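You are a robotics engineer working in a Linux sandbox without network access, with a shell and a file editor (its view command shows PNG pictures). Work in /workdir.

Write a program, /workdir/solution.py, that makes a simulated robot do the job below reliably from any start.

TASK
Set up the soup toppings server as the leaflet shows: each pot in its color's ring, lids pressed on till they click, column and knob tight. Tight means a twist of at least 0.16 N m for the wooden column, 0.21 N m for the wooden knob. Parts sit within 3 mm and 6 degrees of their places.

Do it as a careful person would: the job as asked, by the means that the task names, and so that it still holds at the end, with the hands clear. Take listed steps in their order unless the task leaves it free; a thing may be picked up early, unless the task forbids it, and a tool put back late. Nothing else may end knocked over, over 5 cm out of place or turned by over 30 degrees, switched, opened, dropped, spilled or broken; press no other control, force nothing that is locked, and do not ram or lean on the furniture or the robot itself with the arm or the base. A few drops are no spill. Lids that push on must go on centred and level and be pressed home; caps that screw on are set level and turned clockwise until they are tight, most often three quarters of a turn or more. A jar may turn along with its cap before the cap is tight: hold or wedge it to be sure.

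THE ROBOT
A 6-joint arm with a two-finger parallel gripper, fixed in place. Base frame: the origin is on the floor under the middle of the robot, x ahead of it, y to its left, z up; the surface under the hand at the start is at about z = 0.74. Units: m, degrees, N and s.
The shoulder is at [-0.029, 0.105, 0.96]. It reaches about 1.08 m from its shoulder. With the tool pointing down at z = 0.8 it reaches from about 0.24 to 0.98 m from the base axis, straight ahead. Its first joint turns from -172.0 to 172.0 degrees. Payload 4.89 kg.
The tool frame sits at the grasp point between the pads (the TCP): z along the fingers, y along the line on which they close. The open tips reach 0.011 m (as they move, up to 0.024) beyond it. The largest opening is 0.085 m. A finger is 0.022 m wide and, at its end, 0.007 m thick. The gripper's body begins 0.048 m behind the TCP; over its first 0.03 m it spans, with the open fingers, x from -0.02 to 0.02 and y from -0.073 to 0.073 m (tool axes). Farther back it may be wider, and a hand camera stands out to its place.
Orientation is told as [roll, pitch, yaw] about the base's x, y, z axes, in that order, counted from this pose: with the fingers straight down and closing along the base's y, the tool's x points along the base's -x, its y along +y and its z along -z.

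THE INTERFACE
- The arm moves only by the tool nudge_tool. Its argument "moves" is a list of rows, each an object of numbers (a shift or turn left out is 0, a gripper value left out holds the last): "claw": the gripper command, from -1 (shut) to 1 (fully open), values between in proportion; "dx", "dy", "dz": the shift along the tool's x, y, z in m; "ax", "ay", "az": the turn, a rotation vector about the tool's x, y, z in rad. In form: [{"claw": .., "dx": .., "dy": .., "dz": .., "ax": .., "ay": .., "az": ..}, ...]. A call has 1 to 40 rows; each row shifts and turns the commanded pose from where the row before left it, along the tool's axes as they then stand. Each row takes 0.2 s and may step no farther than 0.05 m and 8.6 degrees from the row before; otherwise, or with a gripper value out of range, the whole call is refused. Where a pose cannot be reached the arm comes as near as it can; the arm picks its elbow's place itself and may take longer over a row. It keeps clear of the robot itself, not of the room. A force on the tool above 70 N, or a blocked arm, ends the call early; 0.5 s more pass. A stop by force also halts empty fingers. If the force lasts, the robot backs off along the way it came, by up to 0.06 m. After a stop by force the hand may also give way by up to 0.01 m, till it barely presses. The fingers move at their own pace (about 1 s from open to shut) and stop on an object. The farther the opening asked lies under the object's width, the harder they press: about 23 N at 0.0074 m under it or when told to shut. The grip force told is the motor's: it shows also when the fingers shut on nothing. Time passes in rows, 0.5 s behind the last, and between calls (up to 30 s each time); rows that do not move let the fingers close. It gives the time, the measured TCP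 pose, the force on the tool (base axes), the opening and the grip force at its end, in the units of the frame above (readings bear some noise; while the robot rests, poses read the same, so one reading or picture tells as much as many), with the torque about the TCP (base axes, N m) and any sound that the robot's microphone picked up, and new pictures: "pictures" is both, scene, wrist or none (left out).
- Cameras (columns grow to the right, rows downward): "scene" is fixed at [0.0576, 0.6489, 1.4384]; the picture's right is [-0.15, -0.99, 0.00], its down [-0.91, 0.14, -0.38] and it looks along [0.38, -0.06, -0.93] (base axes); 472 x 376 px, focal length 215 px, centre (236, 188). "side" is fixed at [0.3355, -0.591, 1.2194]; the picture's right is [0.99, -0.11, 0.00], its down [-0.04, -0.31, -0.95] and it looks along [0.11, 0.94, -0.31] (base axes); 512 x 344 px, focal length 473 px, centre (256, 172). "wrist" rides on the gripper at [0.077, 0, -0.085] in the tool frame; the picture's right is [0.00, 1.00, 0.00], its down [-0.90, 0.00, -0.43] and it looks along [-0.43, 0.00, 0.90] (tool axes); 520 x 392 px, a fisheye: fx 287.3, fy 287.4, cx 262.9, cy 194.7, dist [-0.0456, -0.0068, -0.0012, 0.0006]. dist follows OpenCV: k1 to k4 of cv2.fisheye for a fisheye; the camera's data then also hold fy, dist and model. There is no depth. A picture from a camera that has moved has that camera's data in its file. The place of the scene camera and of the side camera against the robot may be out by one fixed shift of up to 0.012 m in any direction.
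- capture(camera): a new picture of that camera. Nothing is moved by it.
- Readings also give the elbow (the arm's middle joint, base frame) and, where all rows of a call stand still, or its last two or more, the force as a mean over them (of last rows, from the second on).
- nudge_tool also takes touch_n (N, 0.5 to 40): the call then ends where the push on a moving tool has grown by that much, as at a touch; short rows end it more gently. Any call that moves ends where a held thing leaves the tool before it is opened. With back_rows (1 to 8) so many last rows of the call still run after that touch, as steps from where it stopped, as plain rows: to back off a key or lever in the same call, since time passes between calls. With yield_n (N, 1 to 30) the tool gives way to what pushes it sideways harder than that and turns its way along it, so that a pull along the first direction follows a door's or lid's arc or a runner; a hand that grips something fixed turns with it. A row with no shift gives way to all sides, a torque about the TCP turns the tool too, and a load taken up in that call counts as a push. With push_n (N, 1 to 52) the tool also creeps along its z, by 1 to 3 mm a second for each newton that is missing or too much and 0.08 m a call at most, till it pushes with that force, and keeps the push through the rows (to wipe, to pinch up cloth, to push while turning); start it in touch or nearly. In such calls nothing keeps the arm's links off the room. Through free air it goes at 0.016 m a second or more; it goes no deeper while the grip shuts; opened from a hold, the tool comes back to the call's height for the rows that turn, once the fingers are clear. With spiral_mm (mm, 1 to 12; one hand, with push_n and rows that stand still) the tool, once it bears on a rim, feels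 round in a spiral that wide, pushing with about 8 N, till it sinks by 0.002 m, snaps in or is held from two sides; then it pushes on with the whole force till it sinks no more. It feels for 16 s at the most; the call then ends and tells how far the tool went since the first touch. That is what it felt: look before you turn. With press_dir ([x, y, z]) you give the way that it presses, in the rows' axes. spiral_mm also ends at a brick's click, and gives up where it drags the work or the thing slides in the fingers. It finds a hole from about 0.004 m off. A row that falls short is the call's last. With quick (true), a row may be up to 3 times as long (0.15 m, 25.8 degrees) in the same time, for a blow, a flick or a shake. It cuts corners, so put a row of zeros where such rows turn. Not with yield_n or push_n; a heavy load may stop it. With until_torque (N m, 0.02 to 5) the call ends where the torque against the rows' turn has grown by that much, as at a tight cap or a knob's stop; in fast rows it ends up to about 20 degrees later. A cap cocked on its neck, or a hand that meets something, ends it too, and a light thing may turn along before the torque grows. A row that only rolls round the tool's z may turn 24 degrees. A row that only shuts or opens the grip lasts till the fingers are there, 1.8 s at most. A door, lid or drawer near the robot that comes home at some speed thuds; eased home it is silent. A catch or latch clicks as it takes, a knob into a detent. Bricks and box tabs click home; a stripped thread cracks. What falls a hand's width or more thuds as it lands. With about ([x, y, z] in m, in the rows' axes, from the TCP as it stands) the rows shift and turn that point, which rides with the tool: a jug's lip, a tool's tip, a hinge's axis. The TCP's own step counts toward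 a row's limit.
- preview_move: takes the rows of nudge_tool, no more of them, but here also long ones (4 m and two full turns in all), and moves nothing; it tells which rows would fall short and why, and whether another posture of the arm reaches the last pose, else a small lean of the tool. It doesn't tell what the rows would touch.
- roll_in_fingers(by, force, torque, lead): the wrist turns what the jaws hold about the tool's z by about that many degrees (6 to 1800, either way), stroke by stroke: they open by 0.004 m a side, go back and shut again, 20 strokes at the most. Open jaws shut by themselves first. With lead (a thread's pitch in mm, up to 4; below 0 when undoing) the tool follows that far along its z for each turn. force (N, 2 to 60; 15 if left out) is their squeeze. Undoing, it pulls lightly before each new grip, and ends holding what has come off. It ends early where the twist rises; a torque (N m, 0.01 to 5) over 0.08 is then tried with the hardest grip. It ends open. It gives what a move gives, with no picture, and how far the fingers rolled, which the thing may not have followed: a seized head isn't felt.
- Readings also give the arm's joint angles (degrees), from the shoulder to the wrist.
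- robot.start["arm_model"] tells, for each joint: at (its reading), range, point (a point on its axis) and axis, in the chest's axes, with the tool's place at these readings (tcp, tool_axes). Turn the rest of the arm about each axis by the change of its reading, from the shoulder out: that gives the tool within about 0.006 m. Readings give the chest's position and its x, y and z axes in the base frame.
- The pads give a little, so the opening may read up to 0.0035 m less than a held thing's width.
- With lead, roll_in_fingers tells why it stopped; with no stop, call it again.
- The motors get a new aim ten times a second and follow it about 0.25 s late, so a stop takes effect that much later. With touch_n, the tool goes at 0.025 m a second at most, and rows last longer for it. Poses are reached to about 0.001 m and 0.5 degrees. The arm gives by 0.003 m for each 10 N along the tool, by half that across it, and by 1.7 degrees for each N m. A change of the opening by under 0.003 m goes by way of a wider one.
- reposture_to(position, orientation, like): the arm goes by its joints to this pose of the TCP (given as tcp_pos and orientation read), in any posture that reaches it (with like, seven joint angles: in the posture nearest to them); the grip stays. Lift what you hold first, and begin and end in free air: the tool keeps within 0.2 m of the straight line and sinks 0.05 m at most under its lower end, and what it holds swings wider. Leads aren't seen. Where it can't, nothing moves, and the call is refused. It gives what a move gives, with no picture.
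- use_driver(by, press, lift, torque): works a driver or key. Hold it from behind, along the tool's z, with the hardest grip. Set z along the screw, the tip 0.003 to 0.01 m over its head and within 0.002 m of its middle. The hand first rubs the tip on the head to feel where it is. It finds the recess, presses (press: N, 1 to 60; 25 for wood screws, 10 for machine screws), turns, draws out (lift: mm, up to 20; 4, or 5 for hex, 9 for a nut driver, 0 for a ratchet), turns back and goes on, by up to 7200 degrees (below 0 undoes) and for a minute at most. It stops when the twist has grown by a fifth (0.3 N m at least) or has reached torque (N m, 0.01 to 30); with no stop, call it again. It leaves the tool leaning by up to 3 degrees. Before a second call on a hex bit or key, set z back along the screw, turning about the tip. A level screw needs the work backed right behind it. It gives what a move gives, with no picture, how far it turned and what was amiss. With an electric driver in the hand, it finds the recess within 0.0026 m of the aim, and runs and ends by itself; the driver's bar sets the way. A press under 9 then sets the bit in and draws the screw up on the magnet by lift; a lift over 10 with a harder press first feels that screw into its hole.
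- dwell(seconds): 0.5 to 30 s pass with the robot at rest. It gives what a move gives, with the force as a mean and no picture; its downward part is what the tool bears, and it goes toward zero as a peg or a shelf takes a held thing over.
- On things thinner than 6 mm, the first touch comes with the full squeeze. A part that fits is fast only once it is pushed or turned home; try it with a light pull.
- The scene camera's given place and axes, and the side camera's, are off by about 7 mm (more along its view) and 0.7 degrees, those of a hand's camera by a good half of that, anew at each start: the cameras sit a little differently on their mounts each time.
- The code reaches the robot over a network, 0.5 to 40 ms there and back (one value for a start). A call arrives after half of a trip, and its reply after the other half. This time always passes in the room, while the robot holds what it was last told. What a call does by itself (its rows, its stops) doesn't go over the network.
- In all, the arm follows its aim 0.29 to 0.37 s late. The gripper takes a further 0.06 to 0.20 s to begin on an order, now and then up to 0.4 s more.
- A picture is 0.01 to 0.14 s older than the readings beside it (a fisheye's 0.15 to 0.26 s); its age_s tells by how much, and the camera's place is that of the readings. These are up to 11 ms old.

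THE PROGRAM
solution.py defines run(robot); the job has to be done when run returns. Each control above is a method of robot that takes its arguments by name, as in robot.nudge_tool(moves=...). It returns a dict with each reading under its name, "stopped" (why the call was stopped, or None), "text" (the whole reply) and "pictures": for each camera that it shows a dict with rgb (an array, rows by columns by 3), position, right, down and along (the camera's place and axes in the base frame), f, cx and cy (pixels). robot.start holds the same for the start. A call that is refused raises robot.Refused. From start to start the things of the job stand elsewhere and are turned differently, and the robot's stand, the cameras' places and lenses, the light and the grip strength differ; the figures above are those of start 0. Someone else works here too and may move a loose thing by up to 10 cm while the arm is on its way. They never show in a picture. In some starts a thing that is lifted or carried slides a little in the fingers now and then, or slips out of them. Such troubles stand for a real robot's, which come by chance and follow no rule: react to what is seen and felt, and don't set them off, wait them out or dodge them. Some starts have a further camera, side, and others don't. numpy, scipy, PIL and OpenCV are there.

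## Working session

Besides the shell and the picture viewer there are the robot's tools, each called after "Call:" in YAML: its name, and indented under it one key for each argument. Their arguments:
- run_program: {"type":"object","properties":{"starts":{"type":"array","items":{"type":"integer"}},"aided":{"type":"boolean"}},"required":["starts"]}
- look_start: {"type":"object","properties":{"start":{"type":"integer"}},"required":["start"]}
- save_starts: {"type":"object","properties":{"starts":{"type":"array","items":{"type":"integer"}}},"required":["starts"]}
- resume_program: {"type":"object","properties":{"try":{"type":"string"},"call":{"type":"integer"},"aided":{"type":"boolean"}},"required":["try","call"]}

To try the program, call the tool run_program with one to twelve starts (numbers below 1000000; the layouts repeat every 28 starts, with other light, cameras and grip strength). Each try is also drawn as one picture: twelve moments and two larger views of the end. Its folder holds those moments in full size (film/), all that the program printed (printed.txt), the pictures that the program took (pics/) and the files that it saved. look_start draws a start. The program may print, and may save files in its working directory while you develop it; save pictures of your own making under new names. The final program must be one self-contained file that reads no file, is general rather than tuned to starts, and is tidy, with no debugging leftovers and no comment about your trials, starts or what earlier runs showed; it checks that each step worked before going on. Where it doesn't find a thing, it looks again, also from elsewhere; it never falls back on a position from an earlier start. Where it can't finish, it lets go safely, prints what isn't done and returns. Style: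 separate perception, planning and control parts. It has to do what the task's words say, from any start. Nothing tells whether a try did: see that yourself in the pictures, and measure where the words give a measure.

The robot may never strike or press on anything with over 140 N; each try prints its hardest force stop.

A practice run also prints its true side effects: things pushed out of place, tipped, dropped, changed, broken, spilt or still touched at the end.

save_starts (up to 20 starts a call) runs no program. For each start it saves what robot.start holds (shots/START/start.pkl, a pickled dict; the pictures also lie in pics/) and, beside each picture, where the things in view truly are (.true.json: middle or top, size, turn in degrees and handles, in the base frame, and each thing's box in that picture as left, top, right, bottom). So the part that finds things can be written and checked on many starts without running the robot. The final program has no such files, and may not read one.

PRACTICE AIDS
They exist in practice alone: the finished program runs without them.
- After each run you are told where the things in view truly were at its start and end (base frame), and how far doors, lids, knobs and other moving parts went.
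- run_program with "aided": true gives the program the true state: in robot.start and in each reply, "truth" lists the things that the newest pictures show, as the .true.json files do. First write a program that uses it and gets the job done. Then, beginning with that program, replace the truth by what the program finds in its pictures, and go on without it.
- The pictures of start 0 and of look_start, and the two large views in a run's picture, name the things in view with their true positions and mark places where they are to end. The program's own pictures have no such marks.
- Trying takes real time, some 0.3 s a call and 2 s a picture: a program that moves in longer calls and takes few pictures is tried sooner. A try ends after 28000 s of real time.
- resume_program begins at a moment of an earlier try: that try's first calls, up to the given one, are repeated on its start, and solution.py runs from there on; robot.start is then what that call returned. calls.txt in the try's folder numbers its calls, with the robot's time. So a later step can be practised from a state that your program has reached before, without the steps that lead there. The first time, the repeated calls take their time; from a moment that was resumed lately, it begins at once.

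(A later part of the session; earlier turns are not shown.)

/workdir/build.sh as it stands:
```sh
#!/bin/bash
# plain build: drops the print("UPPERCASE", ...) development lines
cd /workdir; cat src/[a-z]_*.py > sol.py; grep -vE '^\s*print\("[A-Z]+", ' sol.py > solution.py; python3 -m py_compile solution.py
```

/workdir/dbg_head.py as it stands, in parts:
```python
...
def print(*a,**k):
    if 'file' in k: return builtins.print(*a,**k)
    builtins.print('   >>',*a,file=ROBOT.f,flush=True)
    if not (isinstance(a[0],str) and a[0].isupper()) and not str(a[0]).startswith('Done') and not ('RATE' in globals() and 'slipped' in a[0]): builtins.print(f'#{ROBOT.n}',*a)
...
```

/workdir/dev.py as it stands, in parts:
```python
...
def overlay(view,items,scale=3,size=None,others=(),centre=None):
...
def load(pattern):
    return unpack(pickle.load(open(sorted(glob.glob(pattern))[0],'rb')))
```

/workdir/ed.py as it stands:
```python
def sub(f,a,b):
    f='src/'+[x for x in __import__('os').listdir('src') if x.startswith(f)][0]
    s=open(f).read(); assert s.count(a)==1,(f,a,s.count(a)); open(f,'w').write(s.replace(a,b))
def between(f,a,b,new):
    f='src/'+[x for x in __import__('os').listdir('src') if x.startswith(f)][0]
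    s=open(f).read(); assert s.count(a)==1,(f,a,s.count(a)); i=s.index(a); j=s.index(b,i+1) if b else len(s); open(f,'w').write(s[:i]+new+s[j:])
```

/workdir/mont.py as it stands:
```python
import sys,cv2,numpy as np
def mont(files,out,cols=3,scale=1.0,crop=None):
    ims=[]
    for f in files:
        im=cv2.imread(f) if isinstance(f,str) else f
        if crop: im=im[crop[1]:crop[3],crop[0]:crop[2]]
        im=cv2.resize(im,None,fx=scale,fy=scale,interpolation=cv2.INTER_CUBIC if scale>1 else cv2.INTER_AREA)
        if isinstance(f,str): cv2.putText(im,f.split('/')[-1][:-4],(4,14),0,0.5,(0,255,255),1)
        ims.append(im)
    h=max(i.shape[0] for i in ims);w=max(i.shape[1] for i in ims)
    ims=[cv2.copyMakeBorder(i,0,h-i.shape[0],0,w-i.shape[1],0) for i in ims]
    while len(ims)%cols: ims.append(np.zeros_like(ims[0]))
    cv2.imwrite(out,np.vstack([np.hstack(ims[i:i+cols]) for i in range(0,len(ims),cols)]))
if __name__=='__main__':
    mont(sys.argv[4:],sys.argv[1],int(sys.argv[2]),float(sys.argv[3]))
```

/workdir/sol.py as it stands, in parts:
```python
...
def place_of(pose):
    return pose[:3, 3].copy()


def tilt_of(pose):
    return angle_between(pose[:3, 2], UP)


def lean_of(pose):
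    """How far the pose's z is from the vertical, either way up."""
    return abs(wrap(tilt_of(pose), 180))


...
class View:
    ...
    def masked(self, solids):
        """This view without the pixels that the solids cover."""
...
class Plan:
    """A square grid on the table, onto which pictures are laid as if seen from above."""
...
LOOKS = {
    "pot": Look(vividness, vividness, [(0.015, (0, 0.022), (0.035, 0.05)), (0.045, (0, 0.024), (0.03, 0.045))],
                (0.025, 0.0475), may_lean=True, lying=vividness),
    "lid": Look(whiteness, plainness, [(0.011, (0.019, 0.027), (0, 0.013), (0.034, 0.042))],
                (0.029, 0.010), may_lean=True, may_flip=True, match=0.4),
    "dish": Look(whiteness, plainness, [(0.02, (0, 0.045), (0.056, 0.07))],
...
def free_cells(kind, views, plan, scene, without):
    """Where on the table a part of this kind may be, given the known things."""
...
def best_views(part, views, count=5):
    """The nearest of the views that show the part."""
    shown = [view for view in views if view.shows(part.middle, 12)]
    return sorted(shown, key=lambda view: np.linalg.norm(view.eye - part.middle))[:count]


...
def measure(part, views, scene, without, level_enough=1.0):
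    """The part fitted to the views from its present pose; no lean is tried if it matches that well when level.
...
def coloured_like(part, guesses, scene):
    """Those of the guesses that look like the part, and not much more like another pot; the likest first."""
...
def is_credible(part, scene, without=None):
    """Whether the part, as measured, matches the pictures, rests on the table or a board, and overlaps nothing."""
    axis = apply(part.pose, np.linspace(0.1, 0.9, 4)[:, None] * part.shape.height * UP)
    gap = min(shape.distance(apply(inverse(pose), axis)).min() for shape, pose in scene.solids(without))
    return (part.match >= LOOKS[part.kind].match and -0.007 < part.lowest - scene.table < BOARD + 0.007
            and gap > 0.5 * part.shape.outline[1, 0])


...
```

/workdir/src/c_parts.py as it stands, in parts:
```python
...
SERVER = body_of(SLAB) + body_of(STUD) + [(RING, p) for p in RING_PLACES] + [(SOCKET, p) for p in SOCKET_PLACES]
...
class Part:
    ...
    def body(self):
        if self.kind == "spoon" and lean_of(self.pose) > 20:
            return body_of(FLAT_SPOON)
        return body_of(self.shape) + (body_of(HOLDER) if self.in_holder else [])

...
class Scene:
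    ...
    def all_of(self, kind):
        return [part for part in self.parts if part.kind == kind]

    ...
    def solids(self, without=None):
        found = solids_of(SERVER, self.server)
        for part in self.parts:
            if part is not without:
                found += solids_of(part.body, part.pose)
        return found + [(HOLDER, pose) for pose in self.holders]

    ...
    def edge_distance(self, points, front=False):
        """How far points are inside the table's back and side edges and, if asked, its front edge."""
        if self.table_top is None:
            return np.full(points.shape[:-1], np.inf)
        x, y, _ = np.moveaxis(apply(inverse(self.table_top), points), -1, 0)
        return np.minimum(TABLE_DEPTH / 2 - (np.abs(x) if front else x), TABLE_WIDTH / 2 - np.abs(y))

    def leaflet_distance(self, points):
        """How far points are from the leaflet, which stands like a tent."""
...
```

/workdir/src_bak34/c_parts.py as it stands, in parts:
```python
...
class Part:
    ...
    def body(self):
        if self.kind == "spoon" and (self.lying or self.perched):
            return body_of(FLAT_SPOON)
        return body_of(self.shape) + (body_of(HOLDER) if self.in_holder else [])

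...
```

```bash
cd /workdir; cat src/m_task.py
```

```text
# ======================================================================================
# Task: handling the parts
# ======================================================================================

# Where a part is tried, one place after the other, if it does not go in at once; in units of its play.
SEARCH_PATTERN = [np.zeros(3)] + [r * heading(a) for r, first in ((1, 0), (2, 30))
                                  for a in first + np.array([0, 180, 60, 240, 120, 300])]
# A held spoon is looked at against several backgrounds, with the tool shifted like this.
SIGHTING_STOPS = [shift(y=0.02, z=-0.02), shift(y=-0.02, z=-0.008)]


class Fitter(Lookout):
    """Takes a part, sets it in its place, and makes sure that it sits there."""

    ATTEMPTS = 6

    def install(self, part, seat_in_server):
        """Brings the part to its seat, which is given in the server's frame."""
        for _ in range(self.ATTEMPTS):
            try:
                turned = self.pick_up(part, self.scene.server @ seat_in_server)
                if not self.set_in(seat_in_server @ turned):
                    print(f"The {part.name} does not go in; taking it anew.")
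                    self.put_aside()
                elif (part.kind == "lid" and self.arm.snapped) or self.check_seated(part):
                    return
                else:
                    print(f"The {part.name} does not sit right; taking it again.")
            except Dropped:
                print(f"The {part.name} slipped out of the fingers; looking for it.")
                self.find_dropped(part, self.scene.server @ seat_in_server)
        raise Trouble(f"the {part.name} does not stay in its place")

    def find_dropped(self, part, seat):
        """Finds the part that has left the fingers; it may have come down on its seat, or back into its holder."""
        last, holders = place_of(self.arm.pose @ self.hold), self.scene.holders
        way_back = place_of(part.pose) - last
        self.note_hold()
        self.arm.set_opening(HANDLING[part.kind].release)
        self.withdraw()
        if flat_distance(last, place_of(seat)) < 0.01:
            part.pose = raised(seat, HANDLING[part.kind].thread)
            # From right above, an empty ring can pass for a pot.
            if self.check_seated(part) and (part.kind != "pot" or self.confirm(part, self.close_views(part))):
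                part.placed = False
                return
        if part.kind == "spoon" and holders and flat_distance(last, place_of(holders[-1])) < 0.03:
            part.pose, part.in_holder = holders.pop(), True
        else:
            # The hand has gone on a little since the part fell.
            part.pose = shift(*last[:2], self.scene.table)
            self.search(part, last + unit(way_back) * min(np.linalg.norm(way_back), 0.05))

    def pick_up(self, part, seat):
        """Takes the part so that it can go to its seat; returns how it will be turned there.

        Where no grip does that, the part is first stood or laid on a clearing, or else drawn into the open.
        """
        searched, futile = False, []
        for _ in range(8):
            shunned = []
            grip = self.take(part, seat, "seat", shunned)
            if grip:
                return grip.turn
            if self.move_to_clearing(part, shunned):
                continue
            if shunned and part.lying:
                # What stops the fingers runs alongside the part, so drawing it lengthways is no use.
                futile += [part.pose[:3, 2], -part.pose[:3, 2]]
            if not searched:
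                self.search(part, part.middle)
                searched = True
            elif not self.drag(part, futile):
                break
        raise Trouble(f"the {part.name} cannot be gripped where it is")

    def move_to_clearing(self, part, shunned):
        """Stands the part on a clearing, or else lays it there; returns whether it could be gripped for that."""
        for purpose in ("stand", *LAYINGS):
            clearing = self.planner.choose_clearing(part, purpose)
            grip = self.take(part, clearing, purpose, shunned)
            if grip:
                self.set_down(clearing, grip.turn)
                return True
        return False

    def drag(self, part, futile):
        """Draws the part along under the shut fingertips, and finds it anew; returns whether there was a way to.

        The way is added to futile if the part has not come along, else the way back.
        """
        arm, plan = self.arm, None if part.in_holder else self.planner.choose_drag(part, futile)
        if plan is None:
            return False
        (tool, way), before = plan, part.middle
        self.travel(tool @ shift(z=-STANDOFF), 0.0)
        if not arm.move(raised(tool, 0.008), step=0.005, touch_n=3):
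            arm.slide(-(tool[2, 3] - self.scene.table) * UP, touch_n=2)
        press = dict(push_n=4, press_dir=(-arm.pose[2, :3]).tolist())
        arm.run_rows([{} for _ in range(5)], **press)
        arm.slide(way, step=0.003, touch_n=10, **press)
        arm.slide(0.004 * UP)
        self.withdraw()
        part.pose = moved(part.pose, way)
        self.search(part, part.middle)
        futile.append(way if flat_distance(part.middle, before) < np.linalg.norm(way) / 3 else -way)
        return True

    def take(self, part, seat, purpose, shunned):
        """Grips and lifts the part; returns the grip, or None if none suits the seat or gets a hold.

        The tool poses at which the fingers get no hold are added to shunned.
        """
        misses = 0
        for _ in range(self.ATTEMPTS):
            grip = self.planner.choose_grip(part, seat, self.arm.pose, shunned, purpose)
            if grip and not self.inspect(part, grip):
                print(f"The {part.name} is not where it was; looking for it.")
                self.search(part, part.middle)
                continue
            grip = self.planner.choose_grip(part, seat, self.arm.pose, shunned, purpose)
            if not grip:
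                break
            if self.grasp(part, part.pose @ grip.tool, grip.opening, handling_of(part, purpose).width):
                self.note_taken(part, grip)
                if not (purpose == "seat" and self.is_on_thread(seat)):
                    self.arm.move(raised(self.arm.pose, HANDLING[part.kind].lift), step=0.012)
                return grip
            shunned.append(part.pose @ grip.tool)
            misses += 1
            if misses == 2:
                break
        return None

    def inspect(self, part, grip):
        """Measures the part from close by, on the way to the grip; returns whether it is still there."""
        if part.kind == "spoon" and not (part.in_holder or part.lying or part.perched):
            return self.check_spoon(part)
        approach = part.pose @ grip.tool @ shift(z=-STANDOFF)
        if part.kind == "spoon" or part.lying or part.perched or angle_between(approach[:3, 2], -UP) > 52:
            views = self.close_views(part)
        else:
            poses = self.planner.beside(approach, grip.opening, self.arm.pose), approach
            wide = max(grip.opening, 0.06)
            views = [self.look_from(pose, wide if self.planner.is_free(pose, wide) else grip.opening)
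                     for pose in poses if pose is not None]
        return self.confirm(part, views)

    def grasp(self, part, tool, opening, width):
        """Goes down to the tool pose and shuts the fingers; returns whether they hold the part, which is so wide."""
        arm, approach = self.arm, tool @ shift(z=-STANDOFF)
        self.travel(approach, opening)
        if not arm.move(tool @ shift(z=-0.005), step=0.005, touch_n=3):
            arm.settle(tool, within=0.0009, touch_n=4)
        if np.linalg.norm(place_of(arm.pose) - place_of(tool)) < (0.004 if part.lying else 0.0022):
            # A lying spoon is so thin that the fingertips must go right down to what it lies on.
            if part.lying and part.kind == "spoon" and arm.slide(-0.004 * UP, step=0.001, touch_n=2):
                arm.slide(0.001 * UP)
            if -0.004 < arm.set_opening(0) - width < 0.003:
                return True
            arm.set_opening(opening)
        arm.move(approach, step=0.015)
        return False

    def note_taken(self, part, grip):
        """Notes how the part sits in the fingers, which have centred it."""
        off = apply(inverse(self.arm.pose), place_of(part.pose @ grip.tool))
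        self.note_hold(part, moved(inverse(grip.tool), off * (1, 0, 1)))
        self.scene.vacate(part)

    def is_on_thread(self, seat):
        """Whether the held part is one that screws on, and stands on its stud."""
        handling = HANDLING[self.held.kind]
        near = flat_distance(place_of(self.arm.pose @ self.hold), place_of(seat)) < 0.005
        return handling.tight > 0 and near and self.gap_over(seat) < handling.entry

    def hover(self, seat):
        """Brings the held part over the seat and measures how it sits in the fingers; returns the view."""
        over = raised(seat, HANDLING[self.held.kind].hover) @ inverse(self.hold)
        hanging = self.held.kind == "spoon" and tilt_of(seat) < 45
        asides = [over @ aside for aside in SIGHTING_STOPS if hanging and shows_handle(self.hold)]
        views = [self.look_from(pose) for pose in [*filter(self.arm.kinematics.reaches, asides), over]]
        if hanging:
            self.hold, self.sight = measure_spoon_hold(self.hold, views)
        elif self.held.kind != "spoon":
            self.hold = measure_hold(self.held, self.hold, views[-1])
        return views[-1]

    def gap_over(self, seat):
        return (self.arm.pose @ self.hold)[2, 3] - seat[2, 3]

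    def sink(self, seat, force=3.0):
        """Lowers the held part till it meets something; returns how far over the seat it then is."""
        self.arm.slide(-(max(self.gap_over(seat), 0) + 0.002 + 0.0004 * force) * UP, touch_n=force)
        return self.gap_over(seat)

    def aim_at(self, seat, height):
        self.arm.settle(raised(seat, height) @ inverse(self.hold), point=place_of(self.hold), touch_n=5)

    def set_down(self, clearing, turned):
        """Sets the held part down on a free place or into an empty holder, turned as given."""
        part, place = self.held, clearing @ turned
        others = [holder for holder in self.scene.holders if holder is not clearing]
        self.hover(place)
        if len(others) == len(self.scene.holders):
            self.aim_at(place, 0.005 + HANDLING[part.kind].slack * place[2, 2])
            self.sink(place)
        elif self.insert(place):
            self.scene.holders, part.in_holder = others, True
        else:
            self.arm.move(raised(self.arm.pose, HANDLING[part.kind].lift), step=0.012)
            self.put_aside("lay")
            return
        self.let_go(place)
        if part.lying or (part.kind == "spoon" and not part.in_holder):
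            part.pose = clearing
            self.search(part, place_of(clearing))

    def put_aside(self, purpose="stand"):
        """Sets the held part down on a free place."""
        clearing = self.planner.choose_clearing(self.held, purpose)
        turned = self.planner.choose_turn(self.held, self.hold, raised(clearing, 0.01))
        if turned is None:
            raise Trouble(f"there is no place to set the {self.held.name} down")
        self.set_down(clearing, turned)

    def let_go(self, pose):
        """Opens the fingers and draws the hand back; the part is left at the given pose."""
        part = self.held
        part.pose = pose
        self.note_hold()
        self.arm.set_opening(max(HANDLING[part.kind].release, self.arm.opening + 0.007))
        self.withdraw()

    def withdraw(self):
        clear = self.arm.pose @ shift(z=-STANDOFF)
        if self.arm.move(clear, step=0.018):
            self.arm.move(clear, step=0.018)

    def set_in(self, seat_in_server):
        """Sets the held part into its seat, fastens it as it needs, and lets go; returns whether it went in."""
        part, handling = self.held, HANDLING[self.held.kind]
        if not (self.is_on_thread(self.scene.server @ seat_in_server) or self.bring_in(seat_in_server)):
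            return False
        seat = part.pose = self.scene.server @ seat_in_server
        if handling.tight:
            self.screw_down(seat)
        if part.kind == "lid" and not self.arm.snapped:
            self.sink(seat, force=12.0)
        self.let_go(seat)
        if part.kind == "lid":
            self.press_home(part)
        part.placed = True
        return True

    def bring_in(self, seat_in_server):
        """Takes the held part to its seat, wherever the server now stands, and into it; returns whether it is in."""
        for _ in range(2):
            if not self.check_server(self.hover(self.scene.server @ seat_in_server)):
                self.hover(self.scene.server @ seat_in_server)
            if self.insert(self.scene.server @ seat_in_server):
                return True
            self.arm.move(raised(self.arm.pose, HOVER + HANDLING[self.held.kind].slack), step=0.012)
        return False

    def insert(self, seat):
        """Lowers the held part into its seat, feeling for the way in; returns whether it got there."""
        arm, handling = self.arm, HANDLING[self.held.kind]
        arm.sounds, gap = "", handling.entry + handling.slack
        for offset in SEARCH_PATTERN[:self.sight is not None] + SEARCH_PATTERN:
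            self.aim_at(moved(seat, handling.play * offset), max(gap, handling.entry) + 0.003)
            unloaded = arm.force()
            gap = self.sink(seat)
            if gap > handling.entry - handling.bite and handling.tight:
                arm.run_rows([{}, {}, {}], push_n=8, spiral_mm=3)
                gap = self.gap_over(seat)
                if gap > handling.entry - handling.bite and self.thread_holds(unloaded):
                    return True
            if gap < handling.entry - handling.bite:
                break
            # The rim tells how far the part has slid down.
            self.hold = swung_onto(self.hold, self.sight, gap - handling.entry, gap - handling.entry)
            arm.slide(0.004 * UP)
        else:
            return False
        for _ in range(6):
            if gap < handling.thread + 0.0013 or arm.snapped:
                break
            aside = (arm.force() - unloaded) * (1, 1, 0)
            arm.slide(0.0003 * aside * min(1.0, 3.0 / np.linalg.norm(aside)) + 0.0005 * UP)
            gap = self.sink(seat)
        return gap < handling.thread + 0.003 or arm.snapped or handling.tight > 0 or self.is_well_in(seat)

    def is_well_in(self, seat):
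        """Whether the held part, which has met something early, is so far in that it may be let go."""
        handling = HANDLING[self.held.kind]
        if self.held.kind == "spoon":
            return True
        self.hold = measure_hold(self.held, self.hold, self.arm.view())
        pose = self.arm.pose @ self.hold
        return (self.gap_over(seat) < handling.entry - handling.bite and tilt_of(pose) < 6
                and flat_distance(place_of(pose), place_of(seat)) < 0.003)

    def thread_holds(self, unloaded):
        """Whether the thread has taken the part that is pressed onto it; that is tried with a light pull."""
        self.arm.slide(0.005 * UP, step=0.001)
        if (self.arm.force() - unloaded)[2] > -4:
            return False
        self.arm.slide(-0.003 * UP, step=0.001)
        return True

    def press_home(self, lid):
        """Unless the lid has clicked, presses it with both fingertips on its rim till it does."""
        arm, opening = self.arm, 0.04
        tips = shift(z=lid.shape.height) @ POINTING_DOWN @ shift(z=-fingertip_reach(opening))
        tools = [tool for tool in lid.pose @ TURNS @ tips if arm.kinematics.reaches(raised(tool, 0.03))]
        nearest = sorted(tools, key=lambda tool: abs(arm.kinematics.roll(tool) - arm.kinematics.roll(arm.pose)))
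        for tool, force in zip(nearest[::12], (25, 32, 38)):
            if arm.snapped:
                return
            self.travel(raised(tool, 0.03), opening)
            arm.settle(raised(tool, 0.013), within=0.001)
            arm.slide(-(0.016 + 0.0004 * force) * UP, touch_n=force)
            self.withdraw()
        if not arm.snapped:
            print("A lid was pressed hard but no click was heard.")

    def check_seated(self, part):
        """Whether pictures show the part on its seat; if it sits higher or aslant, its pose is the measured one."""
        if part.kind == "spoon":
            part.placed = self.check_spoon(part)
            return part.placed
        seat, others = part.pose, self.scene.solids(part)
        part.views = [self.arm.view()]
        for stops in ([(40, -10, 0, 0.24)], [(-40, -10, 0, 0.24)], []):
            pose, match = measure_seated(part, seat, part.views, others)
            off = place_of(pose) - place_of(seat)
            print("SEATED", part.name, np.round(off * 1000, 1), round(match, 2))
            upright = part.kind != "pot" or not part.strayed or roughness(pose, part.views[:1], []) >= ROUGH
            if upright and match > LOOKS[part.kind].match and np.hypot(*off[:2]) < 0.0028 and off[2] < 0.0018:
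                return True
            part.views += self.look_at(part.middle, stops)
        seen = measure(part, part.views, self.scene, part)
        if seen.lowest > seat[2, 3] - 0.003:
            part.pose = seen.pose
        part.placed = False
        return False

    def regrip(self, part, angle):
        """Takes the standing part anew, upright, so that the hand can roll by as much of the angle as may be."""
        arm = self.arm
        tool = self.planner.choose_stroke(part, angle)
        arm.set_opening(HANDLING[part.kind].width + 0.014)
        arm.roll(arm.kinematics.roll(tool) - arm.kinematics.roll(arm.pose))
        arm.settle(tool, within=0.0005)
        unloaded = arm.twist(2)
        if abs(arm.set_opening(0) - HANDLING[part.kind].width) > 0.004:
            raise Trouble(f"the fingers get no hold on the {part.name}")
        self.hold = inverse(arm.pose) @ part.pose
        return unloaded

    def screw_down(self, seat):
        """Turns the held part down its thread, stroke by stroke, and then tight."""
        arm, part, handling = self.arm, self.held, HANDLING[self.held.kind]
        turned, stops = 0.0, 0
        for stroke in range(14):
            part.pose = raised(seat, max(handling.thread - turned / 360 * THREAD_PITCH, 0))
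            if stroke or angle_between(arm.pose[:3, 2], -UP) > 2:
                self.regrip(part, 360)
                arm.slide(-THREAD_PITCH * UP)
            before = arm.kinematics.roll(arm.pose)
            stops = stops + 1 if arm.roll(self.planner.roll_room(part, arm.pose, 360), until_torque=0.1) else 0
            turned += arm.kinematics.roll(arm.pose) - before
            if stops > (0 if turned > 0.5 * 360 * handling.thread / THREAD_PITCH else 2):
                part.pose = seat
                if self.tighten(part):
                    return
        raise Trouble(f"the {part.name} does not get tight")

    def tighten(self, part):
        """Twists in small steps till the wrist feels well over the twist that makes the part tight."""
        arm, tight = self.arm, HANDLING[part.kind].tight
        unloaded, twists, most = self.regrip(part, 180), [0.0, 0.0], 0.0
        arm.roll(90, pace=3, until_torque=tight)
        while most < 1.6 * tight and len(twists) < 32:
            arm.roll(2.5)
            twists.append(arm.twist(1) - unloaded)
            most = max(most, np.mean(twists[-3:]))
        print("TIGHT", part.name, round(most, 3), round(unloaded, 3), np.round(twists[2:], 2))
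        print(f"The {part.name} took a twist of {most:.2f} N m.")
        return most > tight + 0.05

    def label_error(self, pot, ring):
        """Measures where the pot stands in its ring; returns by how much its label is turned from the leaflet's way."""
        seat, others = self.scene.server @ ring, self.scene.solids(pot)
        ahead = yaw_of(seat) + 90 - self.bearing_of(pot.middle)
        for asides in ((-55, 55), (180,), (0,)):
            yaws = sorted((wrap(ahead + aside) for aside in asides), key=abs)
            pot.views += self.look_at(pot.middle, [(yaw, -15, 0, 0.2) for yaw in yaws])
            pose, _ = measure_seated(pot, seat, pot.views, others, rise=0.0)
            offset = place_of(pose) - place_of(seat)
            pot.pose = moved(seat, offset * min(0.7, RING_PLAY / (np.linalg.norm(offset) + 1e-9)))
            pose, margin = read_label(pot, pot.views, others)
            if margin > 3:
                break
        print("LABEL", pot.name, round(wrap(yaw_of(pose) - yaw_of(seat)), 1), round(margin, 1), len(pot.views), np.round(offset * 1000, 1))
        pot.views = []
        return wrap(yaw_of(pose) - yaw_of(seat)) if margin > 1 else 0.0

    def turn_back(self, part, angle, width):
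        """Turns a seated part clockwise where it stands, by as much of the angle as the hand can."""
        tool = self.planner.choose_stroke(part, angle)
        if self.grasp(part, tool, width + 0.0105, width):
            angle = self.planner.roll_room(part, tool, angle)
            self.arm.roll(angle, pace=10)
            self.arm.set_opening(HANDLING[part.kind].release)
            self.withdraw()
            part.pose = part.pose @ turn("z", -angle)

    def face_ahead(self, part, seat_in_server):
        """Turns a pot or a spoon on its seat till its label or its bowl faces the way that the leaflet shows."""
        for _ in range(4):
            if part.kind == "pot":
                error, width = self.label_error(part, seat_in_server), HANDLING["pot"].width
            else:
                error, width = wrap(yaw_of(part.pose) - yaw_of(self.scene.server)), BOWL_THICKNESS
            if abs(error) < 3.5:
                return
            self.turn_back(part, error, width)
            if not self.check_seated(part):
                self.install(part, seat_in_server)


# ======================================================================================
# Task: the leaflet's steps
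# ======================================================================================

class Assembly(Fitter):
    """The steps of the leaflet, in its order."""

    def easiest(self, kind, seat_of):
        """Of the loose parts of this kind, the one that can be gripped best."""
        def cost(part):
            grip = self.planner.choose_grip(part, self.scene.server @ seat_of(part), self.arm.pose)
            return grip.cost if grip else np.inf

        self.need_all(kind)
        return min(self.scene.loose(kind), key=cost)

    def set_pots(self):
        def ring_of(pot):
            return RING_PLACES[list(HUES).index(pot.colour)]

        for _ in range(COUNTS["pot"]):
            pot = self.easiest("pot", ring_of)
            self.install(pot, ring_of(pot))
            self.face_ahead(pot, ring_of(pot))

    def press_on_lids(self):
        for pot in self.scene.all_of("pot"):
            seat = inverse(self.scene.server) @ raised(pot.pose, LID_SEAT)
            self.install(self.easiest("lid", lambda _: seat), seat)

    def stack(self, kind):
        self.need_all(kind)
        self.install(self.scene.all_of(kind)[0], shift(z=STACK_SEATS[kind]))

    def set_spoons(self):
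        for socket in SOCKET_PLACES:
            spoon = self.easiest("spoon", lambda _: socket)
            self.install(spoon, socket)
            self.face_ahead(spoon, socket)

    def steps(self):
        return [("finding the parts", self.survey),
                ("the pots in their rings", self.set_pots),
                ("the lids on the pots", self.press_on_lids),
                ("the column", lambda: self.stack("column")),
                ("the dish", lambda: self.stack("dish")),
                ("the knob", lambda: self.stack("knob")),
                ("the spoons in their sockets", self.set_spoons)]

    def stand_clear(self):
        """Sets down whatever is in the hand, and takes the hand up and away from the server."""
        try:
            if self.held and not self.is_on_thread(self.held.pose):
                self.put_aside()
        except Trouble:
            self.arm.carrying = False
            self.sink(shift(z=self.scene.table))
        if self.held:
            self.let_go(self.arm.pose @ self.hold)
        self.travel(self.high_pose(0.42, self.bearing_of(place_of(self.scene.server))))


def run(robot):
    job = Assembly(Arm(robot))
    steps = job.steps()
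    for done, (name, step) in enumerate(steps):
        try:
            step()
        except (Trouble, robot.Refused) as trouble:
            print(f"Stopped: {trouble}. Not done: {', '.join(name for name, _ in steps[done:])}.")
            break
        print(f"Done: {name}.")
    try:
        job.stand_clear()
    except (Trouble, robot.Refused) as trouble:
        print(f"The hand could not be taken clear: {trouble}.")
```

```bash
cd /workdir; python3 - <<'E'
exec(open('ed.py').read())
sub('c_','if self.kind == "spoon" and lean_of(self.pose) > 20:','if self.kind == "spoon" and (self.lying or self.perched):')
E
./build.sh; sed -n 300,490p src/e_find.py
```

```text
    """Where on the table a part of this kind may be, given the known things."""
    size = SHAPES[kind].radius
    wood = plan.mosaic(views, [woodiness(view) for view in views], scene.table)
    free = plan.mean(wood, plan.band(size + 0.004, size + 0.05)) > 0.3
    cells = np.dstack([plan.xy, np.full(free.shape, scene.table)])
    free &= (scene.leaflet_distance(cells) > 0.01) & (scene.edge_distance(cells, front=True) > 0.012)
    for shape, pose in scene.solids(without):
        free &= np.linalg.norm(plan.xy - apply(pose, shape.height / 2 * UP)[:2], axis=2) > shape.radius + 0.006
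    return free


def spot_standing(kind, views, plan, table, allowed, count):
    """Rough poses where the pictures suggest a standing part of this kind, best first."""
    look = LOOKS[kind]
    features = [look.feature(view) for view in views]
    contrasts = []
    for height, inside, *outside in look.bands:
        mosaic = plan.mosaic(views, features, table + BOARD / 2 + height)
        areas = [plan.band(*band) for band in outside] if look.rim else plan.quarters(*outside[0])
        around = np.max([plan.mean(mosaic, area) for area in areas], axis=0)
        contrasts.append(np.clip(plan.mean(mosaic, plan.band(*inside)) - around, 0, 1))
    score = (np.mean(contrasts, axis=0) + np.min(contrasts, axis=0)) / 2
    if look.rim:
        levels = [relative_levels(view) for view in views]
        radius, height = look.rim
        votes = np.max([plan.circle_votes(views, levels, table + foot + height, radius) for foot in (0, BOARD)], axis=0)
        score = np.sqrt(cv2.dilate(score, np.ones((3, 3))) * np.maximum(votes, 0))
    return [shift(*plan.xy[cell], table + BOARD / 2) for cell in plan.peaks(score * allowed, 0.03, 0.1, count)]


def spot_lying(kind, views, plan, table, allowed, count):
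    """The same for a part that lies on its side."""
    shape = SHAPES[kind]
    level = table + BOARD / 2 + shape.core[:, 0].max()
    mosaic = plan.mosaic(views, [LOOKS[kind].lying(view) for view in views], level)
    offsets = plan.offsets(np.hypot(shape.height / 2, shape.radius) + 0.015)
    stances = [lying_stance(shape, yaw) for yaw in range(0, 360, 30 if shape.stubby else 6)]
    score, best = np.zeros(allowed.shape), np.zeros(allowed.shape, int)
    for i, stance in enumerate(stances):
        gap = shape.distance(apply(inverse(stance), offsets))
        contrast = plan.mean(mosaic, gap < 0.0005) - plan.mean(mosaic, (gap > 0.004) & (gap < 0.014))
        score, best = np.maximum(score, contrast), np.where(contrast > score, i, best)
    cells = plan.peaks(score * allowed, 0.04, max(0.15, 0.5 * (score * allowed).max()), count)
    print("LYING", [(np.round(plan.xy[c], 3), round(score[c], 2)) for c in cells])
    return [shift(*plan.xy[cell], level) @ stances[best[cell]] for cell in cells]


def best_views(part, views, count=5):
    """The nearest of the views that show the part."""
    shown = [view for view in views if view.shows(part.middle, 12)]
    return sorted(shown, key=lambda view: np.linalg.norm(view.eye - part.middle))[:count]


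def neighbours(part, solids, reach=0.13):
    return [(shape, pose) for shape, pose in solids
            if flat_distance(place_of(pose), part.middle) < reach + shape.radius]


def fit_options(part, others):
    return dict(others=neighbours(part, others), contrast=LOOKS[part.kind].contrast,
                spacing=0.002 if part.shape.radius > 0.02 else 0.0012)


def blurs_for(part, views, reach=0.004):
    """Blurs, in pixels, for a fit that starts up to reach away."""
    widest = max(reach * view.focal[0] / np.linalg.norm(view.eye - part.middle) for view in views)
    return np.geomspace(np.clip(widest, 3.0, 9.0), 0.8, 5 if widest > 5 else 4)


def measure_standing(part, views, others, level_enough):
    options, blurs = fit_options(part, others), blurs_for(part, views)
    top = shift(z=part.shape.height)
    straighten = swing(part.pose[:3, 2], -UP if part.upside_down else UP)
    upright = frame(place_of(part.pose @ top), straighten @ part.pose[:3, :3]) @ inverse(top)
    levels = [fit_edges(part.body, moved(upright, dz * UP), views, (0.004, 0.004, 0.004, 0, 0, 0), blurs, **options)
              for dz in (-BOARD / 2, BOARD / 2)]
    level, match = max(((p, edge_score(part.body, p, views, **options)) for p in levels), key=lambda item: item[1])
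    best = level, match
    if LOOKS[part.kind].may_lean and 0.15 < match < level_enough:
        leaning = [level @ top @ turn("z", a) @ turn("x", 14) @ turn("z", -a) @ inverse(top) for a in range(0, 360, 45)]
        leaning = [fit_edges(part.body, pose, views, (0.008, 0.008, 0.005, 8, 8, 0), blurs[:2], **options)
                   for pose in leaning]
        for start in sorted(leaning, key=lambda p: -edge_score(part.body, p, views, **options))[:2] + [part.pose]:
            pose = fit_edges(part.body, start, views, (0.008, 0.008, 0.005, 10, 10, 0), blurs[1:], **options)
            score = edge_score(part.body, pose, views, **options)
            if 5 < lean_of(pose) < 30 and score > max(best[1], match + 0.02):
                best = pose, score
    return best


def measure_lying(part, views, others):
    options, blurs = fit_options(part, others), blurs_for(part, views)
    yaws = range(0, 360, 20) if part.shape.stubby else (0, -5, 5, 180)
    starts = [frame(part.middle) @ turn("z", yaw) @ frame(-part.middle) @ part.pose for yaw in yaws]
    starts = [slide_search(part.body, pose, views, 0.008, step=0.002, blur=2.0, **options) for pose in starts]
    starts.sort(key=lambda pose: -edge_score(part.body, pose, views, blur=2.0, **options))
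    poses = [fit_edges(part.body, pose, views, (0.008, 0.008, 0.006, 10, 10, 15), blurs, **options)
             for pose in starts[:4]]
    poses = [along(place_of(pose), pose[:3, 2]) for pose in poses]
    return max(((pose, edge_score(part.body, pose, views, **options)) for pose in poses), key=lambda fit: fit[1])


def measure_perched(part, views, others):
    options, blurs = fit_options(part, others), blurs_for(part, views)
    pose = fit_edges(part.body, part.pose, views, (0.008, 0.008, 0.008, 12, 12, 12), blurs, **options)
    pose = along(place_of(pose), pose[:3, 2])
    return pose, edge_score(part.body, pose, views, **options)


ROUGH = 0.04    # toppings look rougher than this, plain plastic does not


def roughness(pose, views, others):
    """How uneven the pot's top looks; ROUGH where the views do not show it."""
    ticks = np.arange(-0.012, 0.0121, 0.003)
    points = apply(pose, [(x, y, SHAPES["pot"].height - 0.002) for x in ticks for y in ticks])
    found = []
    for view in views:
        hidden = any(shape.hides(apply(inverse(where), points), apply(inverse(where), view.eye)).any()
                     for shape, where in others)
        if unit(view.eye - points.mean(axis=0)) @ pose[:3, 2] > 0.25 and view.shows(points).all() and not hidden:
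            levels = np.log(view.sample(view.project(points)).mean(axis=1) + 20).reshape(len(ticks), -1)
            found.append(np.mean([np.abs(np.diff(levels, 2, axis=axis)).mean() for axis in (0, 1)]))
    return np.mean(found) if found else ROUGH


def is_at_rest(part, scene, without):
    """Whether the part, as measured, touches the table, a board or a known thing, and overlaps nothing."""
    def gaps(rise):
        return scene.distance(apply(raised(part.pose, rise), part.shape.skin(0.003)), without)

    height = part.lowest - scene.table
    return (height > -0.007 and (height < BOARD + 0.007 or gaps(0).min() < 0.005)
            and min(np.mean(gaps(rise) == 0) for rise in (0, 0.003)) < 0.08)


def measure(part, views, scene, without, level_enough=1.0):
    """The part fitted to the views from its present pose; no lean is tried if it matches that well when level.

    without is the scene's own record of the part, if it has one.
    """
    others, fits = scene.solids(without), []
    either_way = part.perched or (part.strayed and LOOKS[part.kind].may_flip and not part.lying)
    for start in (part.pose, part.pose @ part.shape.overturned)[:1 + either_way]:
        guess = dataclasses.replace(part, pose=start, views=views)
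        if part.perched:
            guess.pose, guess.match = measure_perched(guess, views, others)
        elif part.lying:
            guess.pose, guess.match = measure_lying(guess, views, others)
        else:
            guess.pose, guess.match = measure_standing(guess, views, others, level_enough)
        fits.append(guess)
    best = max(fits, key=lambda fit: fit.match + 0.02 * fit.pose[2, 2] + 0.2 * is_at_rest(fit, scene, without))
    if part.strayed and part.kind == "pot":
        # Toppings show at a pot's open end, while its bottom is plain.
        ends = best.pose, best.pose @ part.shape.overturned
        best.pose = max(ends, key=lambda pose: roughness(pose, views, neighbours(part, others)))
    return best


def pot_side(pose, view, heights, others):
    """The colours of a pot's wall every two degrees round it, and how squarely the view shows them."""
    points = apply(pose, np.array([circle(0.0252, height, 180) for height in heights]))
    facing = np.sum(unit(view.eye - points) * (circle(1.0, 0, 180) @ pose[:3, :3].T), axis=2)
    weight = ramp(facing, 0.15, 0.8) * view.shows(points)
    for shape, where in others:
        back = inverse(where)
        weight[weight > 0] *= ~shape.hides(apply(back, points[weight > 0]), apply(back, view.eye))
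    return view.sample(view.project(points)), weight.min(axis=0) / np.linalg.norm(view.eye - place_of(pose))


def pot_tints(part, others):
    """How well the pot's wall matches each colour."""
    total, count = np.zeros(len(HUES)), 1e-6
    for view in part.views:
        rgb, weight = pot_side(part.pose, view, (0.008, 0.011, 0.039, 0.042), neighbours(part, others))
        total += [np.sum(tint(rgb, colour).mean(axis=0) * weight) for colour in HUES]
        count += weight.sum()
    return total / count


def coloured_like(part, guesses, scene):
    """Those of the guesses that look like the part, and not much more like another pot; the likest first."""
    if part.kind != "pot":
        return guesses
    own, found = list(HUES).index(part.colour), []
    for guess in guesses:
        guess.tints = pot_tints(guess, scene.solids(part))
        apart = {pot: np.linalg.norm(guess.tints - pot.tints) for pot in scene.all_of("pot")}
        # Seen from above, a wall mirrors the wood and may look grey; a clear outline then has to do.
        if (guess.tints[own] > 0.05 or guess.match > 0.45) and apart[part] < max(2 * min(apart.values()), 0.3):
```

```bash
cd /workdir; cat t_d1.py; echo ------; cat t_d4.py; echo -----; cat dev.py; echo ----; cat pc.py; cat tr.sh pr.sh; ls runs/035_start7/*.pkl runs/035_start27/*where* runs/035_start12/*where* | grep where
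```

```text
from dev import *
import sol
views,scene,idx,centre,tr=load('runs/031_start7/d0219_where_pot.pkl')
part=scene.parts[idx]; print(part.name,centre,place_of(scene.server))
for k,t in tr.items():
    if 'pot' in k and 'lid' not in k: print(k,t['centre'],t.get('size'))
for p in scene.parts: print(p.name,np.round(p.middle,3),p.placed)
plan=Plan(centre,0.28)
others=scene.solids(part)
allowed=free_cells('pot',views,plan,scene,part)
ms=[v.masked(others) for v in views]
for pose in spot_standing('pot',ms,plan,scene.table,allowed,6):
    p=Part('pot',pose,strayed=True); sh=best_views(p,views)
    q=measure(p,sh,scene,part,LOOKS['pot'].match+0.08)
    print(np.round(place_of(pose),3),np.round(q.middle,3),round(tilt_of(q.pose)),round(q.match,2),is_credible(q,scene,part),round(q.lowest,4),has_colour_of(q,part,scene),np.round(pot_tints(q,others),2))
for p in scene.all_of('pot'): print(p.name,np.round(p.tints,2))
p=Part('pot',shift(0.306,0.609,0.744),strayed=True); sh=best_views(p,views)
q=measure(p,sh,scene,part,1.0)
print(np.round(q.middle,3),round(tilt_of(q.pose)),round(q.match,2),is_credible(q,scene,part),round(q.lowest,4),has_colour_of(q,part,scene),np.round(pot_tints(q,others),2))
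ims=[overlay(v,[(q.body,q.pose)],3,300) for v in views]
cv2.imwrite('v/v1.png',np.vstack([np.hstack(ims[:3]),np.hstack(ims[3:6])]))
for v in views:
    rgb,w=pot_side(q.pose,v,(0.008,0.011,0.039,0.042),neighbours(q,others))
    print([np.round((rgb[i]*w[:,None]).sum(0)/(w.sum()+1e-9)) for i in range(4)],round(w.sum()),wood_colour(v))
------
from dev import *
import sys,time
for f in ['031_start26/d0867_where_spoon']:
    views,scene,idx,centre,tr=load(f'runs/{f}.pkl'); part=scene.parts[idx]; t=time.time()
    print(centre,place_of(scene.server),[np.round(place_of(s),3) for s in scene.holders])
    g=perches(part,views,np.r_[centre,0],scene)
    print(f,[(np.round(p.middle,3),round(tilt_of(p.pose)),round(p.match,2),scene.leaflet_distance(p.middle)) for p in g],time.time()-t)
    p=Part('spoon',shift(.47,.684,.748),perched=True)
    ims=[overlay(v,[(p.body,p.pose)],3,400,centre=p.middle) for v in views]
    q=measure(p,views,scene,part); print(q.middle,q.match)
cv2.imwrite('v/v1.png',np.vstack([np.hstack(ims[:3]),np.hstack(ims[3:6])]))
import resource; print(resource.getrusage(0).ru_maxrss//1024)
-----
from sol import *
import pickle, json, glob
from mont import mont
R0=np.diag([-1.,1,-1])
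def toolpose(r): return frame(r['tcp_pos'],Rotation.from_euler('xyz',r['orientation'],degrees=True).as_matrix()@R0)
def mkview(r,mount=None): return View(r['pictures']['wrist'],toolpose(r),r['gripper_width'],mount)
def overlay(view,items,scale=3,size=None,others=(),centre=None):
    im=cv2.resize(view.rgb[:,:,::-1],None,fx=scale,fy=scale,interpolation=cv2.INTER_CUBIC)
    allp=[]
    for body,pose in items:
        p,_=visible_edges(body,pose,view,others,0.002)
        uv=(view.project(p)+0.5)*scale-0.5; allp.append(uv)
        for u in uv: cv2.circle(im,(int(u[0]*16),int(u[1]*16)),10,(255,255,0),-1,cv2.LINE_AA,4)
    if size:
        allp=np.concatenate(allp)
        c=(allp.min(0)+allp.max(0))/2 if len(allp) else (view.project(place_of(items[0][1]))*scale)
        if centre is not None: c=view.project(np.array(centre,float))*scale
        M=np.float32([[1,0,int(size/2-c[0])],[0,1,int(size/2-c[1])]])
        im=cv2.warpAffine(im,M,(size,size))
    return im
def fit_dims(make,x0,views,sig,blurs=(2,1.5,1,0.7,0.7),**kw):
    """make(x)->(body,pose). dims through numeric derivative of unfiltered edge points"""
    x=np.array(x0,float);sig=np.array(sig,float)
    for blur in blurs:
        N=np.diag(1/sig**2);data=[]
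        body,pose=make(x)
        for v in views:
            p,t=visible_edges(body,pose,v,(),0.0015)
            if len(p)<4: continue
            pr=EdgeProbe(v,p,t,np.ceil(2.5*blur+1),kw.get('contrast',10))
            def allpts(b,po):
                return np.concatenate([apply(po@l,s.edges(apply(inverse(po@l),v.eye),0.0015)[0]) for s,l in b if s.rims or s.sides])
            from scipy.spatial import cKDTree
            J=[]
            for i in range(len(x)):
                y=x.copy();y[i]+=1e-3;q=allpts(*make(y));_,j=cKDTree(q).query(p)
                J.append(np.clip(np.sum((q[j]-p)*pr.gain,1)/1e-3,-10,10))
            data.append((pr,np.array(J).T))
        ch=np.zeros(len(x))
        for _ in range(15):
            A=N.copy();b=-(x-x0)/sig**2
            for pr,J in data:
                t,w=pr.pull(J@ch,blur);A+=(J.T*w)@J/2;b+=(J.T*w)@t/2
            ch=np.linalg.solve(A,b)
        x=x+ch
    return x,np.sqrt(np.diag(np.linalg.inv(A)))
def truth(s):
    th={}
    for c in ['scene','side','wrist']:
        for t in json.load(open(f'shots/{s%28}/pics/000_{c}.true.json'))['things']: th[(t['name'],tuple(t['centre']))]=t
    return list(th.values())
SURV=[1,2,3,4,5,6,7,8,9,10,11,12,15,16,19,21]
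def survey(s,mount=None):
    log=pickle.load(open(glob.glob(f'runs/01[12]_start{s}/log.pkl')[0],'rb'))
    return [mkview(d,mount) for n,k,d in log if d.get('pictures')]
def tpose(t):
    return shift(*t['centre'])@turn('z',t['yaw'])
def tserver(s):
    t=[t for t in truth(s) if 'server' in t['name']][0]
    return shift(*t['centre'][:2],.762)@turn('z',t['yaw'])
def mstr(m): return f"{np.round(m[:3,3]*1000,1)} {np.round(np.degrees(Rotation.from_matrix(m[:3,:3]).as_rotvec()),2)}"
np.set_printoptions(suppress=True,linewidth=200,precision=4)
def unpack(x):
    if isinstance(x,list): return [unpack(y) for y in x]
    if isinstance(x,tuple) and x and isinstance(x[0],str):
        if x[0]=='view':
            v=View.__new__(View);v.__dict__.update(x[2]);v.rgb=cv2.imdecode(x[1],1);v.image=cv2.GaussianBlur(v.rgb.astype(np.float32),(0,0),0.6);return v
        if x[0]=='part': return Part(**{k:unpack(v) for k,v in x[1].items()})
        if x[0]=='scene': return Scene(x[1],x[2],unpack(x[3]),*x[4:])
    return x
def load(pattern):
    return unpack(pickle.load(open(sorted(glob.glob(pattern))[0],'rb')))
----
"""pc.py run_start call call ... : montage of the pictures taken at these calls"""
import sys,cv2,glob,os,re
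from mont import mont
def pics(run):
    fs=sorted(glob.glob(f'runs/{run}/pics/*wrist.png'),key=lambda f:int(os.path.basename(f).split('_')[0]))
    calls=[int(l[1:].split()[0]) for l in open(f'runs/{run}/trace.txt') if l.startswith('#') and ' PIC' in l]
    return dict(zip(calls[::-1],fs[::-1]))
if __name__=='__main__':
    m=pics(sys.argv[1]); ims=[]
    for c in map(int,sys.argv[2:]):
        k=min(m,key=lambda x:abs(x-c)); im=cv2.imread(m[k]); cv2.putText(im,str(k),(5,20),0,0.6,(0,255,255),2); ims.append(im)
    mont(ims,'v/v1.png',3)
#!/bin/bash
# tr.sh run_start from to : compact trace
awk -v a=$2 -v b=$3 '/^#/{n=substr($1,2)+0} n>=a&&n<=b' runs/$1/trace.txt | sed -E "s/ t[0-9.]+ W[0-9]+ / /; s/[a-z_]+>([a-z_]+>[a-z_]+>[a-z_]+) /\1 /; s/, /,/g; s/\{'([a-z_]+)': ([0-9.]+)\}/\1=\2/; s/stopped in row/row/; s/ +/ /g; s/>move//; s/ r[0-9]+ / /" | cut -c1-${4:-190}
#!/bin/bash
# pr.sh run_start from to [width] : printed lines with call numbers
awk '/^#/{n=substr($1,2)+0} />>/&&n>='$2'&&n<='$3'{print n, $0}' runs/$1/trace.txt | sed 's/np.float[0-9]*//g; s/array//g; s/, dtype=float32//g; s/   >> //; s/  */ /g' | grep -v " LYING\| SERVER\| HOLDS" | cut -c1-${4:-170}
runs/035_start12/d0066_where_pot.pkl
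runs/035_start12/d0195_where_pot.pkl
runs/035_start12/d0249_where_pot.pkl
runs/035_start12/d0287_where_pot.pkl
runs/035_start12/d0416_where_lid.pkl
runs/035_start12/d0472_where_lid.pkl
runs/035_start12/d0506_where_lid.pkl
runs/035_start12/d0524_where_lid.pkl
runs/035_start12/d0566_where_lid.pkl
runs/035_start12/d0578_where_lid.pkl
runs/035_start12/d0600_where_lid.pkl
runs/035_start12/d0669_where_lid.pkl
runs/035_start27/d0059_where_pot.pkl
runs/035_start27/d0309_where_pot.pkl
runs/035_start27/d0361_where_pot.pkl
runs/035_start27/d0478_where_pot.pkl
runs/035_start27/d0498_where_pot.pkl
runs/035_start27/d0549_where_lid.pkl
runs/035_start27/d0603_where_lid.pkl
runs/035_start27/d0671_where_lid.pkl
runs/035_start7/d0088_where_pot.pkl
runs/035_start7/d0181_where_pot.pkl
runs/035_start7/d0221_where_pot.pkl
runs/035_start7/d0251_where_pot.pkl
runs/035_start7/d0333_where_pot.pkl
runs/035_start7/d0345_where_pot.pkl
runs/035_start7/d0365_where_pot.pkl
runs/035_start7/d0390_where_lid.pkl
runs/035_start7/d0458_where_lid.pkl
runs/035_start7/d0489_where_lid.pkl
runs/035_start7/d0523_where_lid.pkl
runs/035_start7/d0565_where_lid.pkl
runs/035_start7/d0602_where_lid.pkl
runs/035_start7/d0634_where_lid.pkl
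runs/035_start7/d0671_where_lid.pkl
runs/035_start7/d0718_where_lid.pkl
runs/035_start7/d0778_where_lid.pkl
```

```bash
cd /workdir; cat > t_d5.py <<'E'
from dev import *
import sys
def study(f,xy,name):
    views,scene,idx,centre,tr=load(f)
    part=scene.parts[idx]; print(part.name,centre,place_of(scene.server),len(views))
    for k,t in tr.items():
        if name in k: print(k,t['centre'],t.get('size'))
    plan=Plan(centre,0.28)
    others=scene.solids(part)
    allowed=free_cells(part.kind,views,plan,scene,part)
    c=np.unravel_index(np.argmin(np.linalg.norm(plan.xy-xy,axis=2)),allowed.shape); print('allowed',allowed[c],scene.leaflet_distance(np.r_[xy,.74]),scene.edge_distance(np.r_[xy,.74],True))
    ms=[v.masked(others) for v in views]
    for lying,spot in ((0,spot_standing),(1,spot_lying)):
        if lying and not LOOKS[part.kind].lying: continue
        for pose in spot(part.kind,ms,plan,scene.table,allowed,6):
            p=Part(part.kind,pose,strayed=True); sh=best_views(p,views)
            if len(sh)<2: print('few',place_of(pose)); continue
            q=measure(p,sh,scene,part,1.0)
            print(lying,np.round(p.middle,3),np.round(q.middle,3),round(tilt_of(q.pose)),round(q.match,2),is_credible(q,scene,part),round(q.lowest,4),len(coloured_like(part,[q],scene)),np.round(q.tints,2) if q.tints is not None else '')
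    for p in scene.all_of('pot'): print(p.name,np.round(p.tints,2),np.round(p.middle,3),p.placed)
    ims=[overlay(v,[(SERVER,scene.server)],2,400,centre=np.r_[xy,.76]) for v in views[:6]]
    while len(ims)<6: ims.append(0*ims[0])
    cv2.imwrite('v/v1.png',np.vstack([np.hstack(ims[:3]),np.hstack(ims[3:6])]))
    return views,scene,part
E
./pr.sh 035_start7 310 370 | grep -v PERCH; python3 - <<'E'
exec(open('t_d5.py').read())
study('runs/035_start7/d0333_where_pot.pkl',np.array([.346,.645]),'orange')
E
```

```text
314 Dropped orange pot 15/20 r=0.08
314 The orange pot slipped out of the fingers; looking for it.
317 SEATED orange pot [ 2.4 -6.7 -1. ] 0.62
319 SEATED orange pot [ 2.3 -6.6 -3.6] 0.41
321 SEATED orange pot [ 2.3 -6.6 -3.4] 0.28
333 WHERE orange pot []
345 WHERE orange pot []
365 WHERE orange pot []
365 Gave up: the orange pot is not to be seen
366 Done: pots.
366 GRIP lid seat cost 2.6 pitch 0 open 0.073 turn 60
370 EXAMINE lid [0.3138 0.3365 0.7405] [ 0.3 0.6 -0.6] t0 m0.60
370 GRIP lid seat cost 2.6 pitch 0 open 0.073 turn 60
orange pot [0.3416 0.5311] [0.4125 0.5051 0.7619] 6
allowed True 0.14874403617177004 0.37683596503651795
0 [0.363 0.622 0.768] [0.35  0.645 0.751] 27 0.24 False 0.7182 1 [0.22 0.01 0.11 0.   0.74 0.01]
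0 [0.108 0.307 0.768] [0.112 0.309 0.759] 180 0.09 False 0.7348 1 [0.34 0.02 0.06 0.   0.82 0.  ]
0 [0.455 0.345 0.768] [0.459 0.325 0.732] 180 0.11 False 0.7084 1 [0.42 0.02 0.05 0.   0.75 0.  ]
LYING [(array([0.11, 0.3 ], dtype=float32), np.float64(0.31)), (array([0.365, 0.615], dtype=float32), np.float64(0.24))]
1 [0.11  0.3   0.769] [0.091 0.287 0.764] 108 0.32 False 0.7332 1 [0.32 0.02 0.04 0.   0.62 0.  ]
1 [0.365 0.615 0.769] [0.367 0.619 0.766] 92 0.23 False 0.74 1 [0.3  0.02 0.05 0.   0.51 0.  ]
green pot [0.15 0.34 0.   0.   0.01 0.  ] [0.483 0.526 0.786] True
red pot [0.01 0.   0.7  0.   0.37 0.03] [0.429 0.576 0.786] True
blue pot [0.02 0.   0.06 0.13 0.12 0.03] [0.359 0.555 0.786] True
orange pot [0.15 0.01 0.15 0.   0.99 0.01] [0.342 0.484 0.764] False
purple pot [0.   0.   0.25 0.   0.01 0.3 ] [0.396 0.434 0.786] True
yellow pot [0.83 0.04 0.01 0.   0.27 0.  ] [0.466 0.455 0.786] True
```

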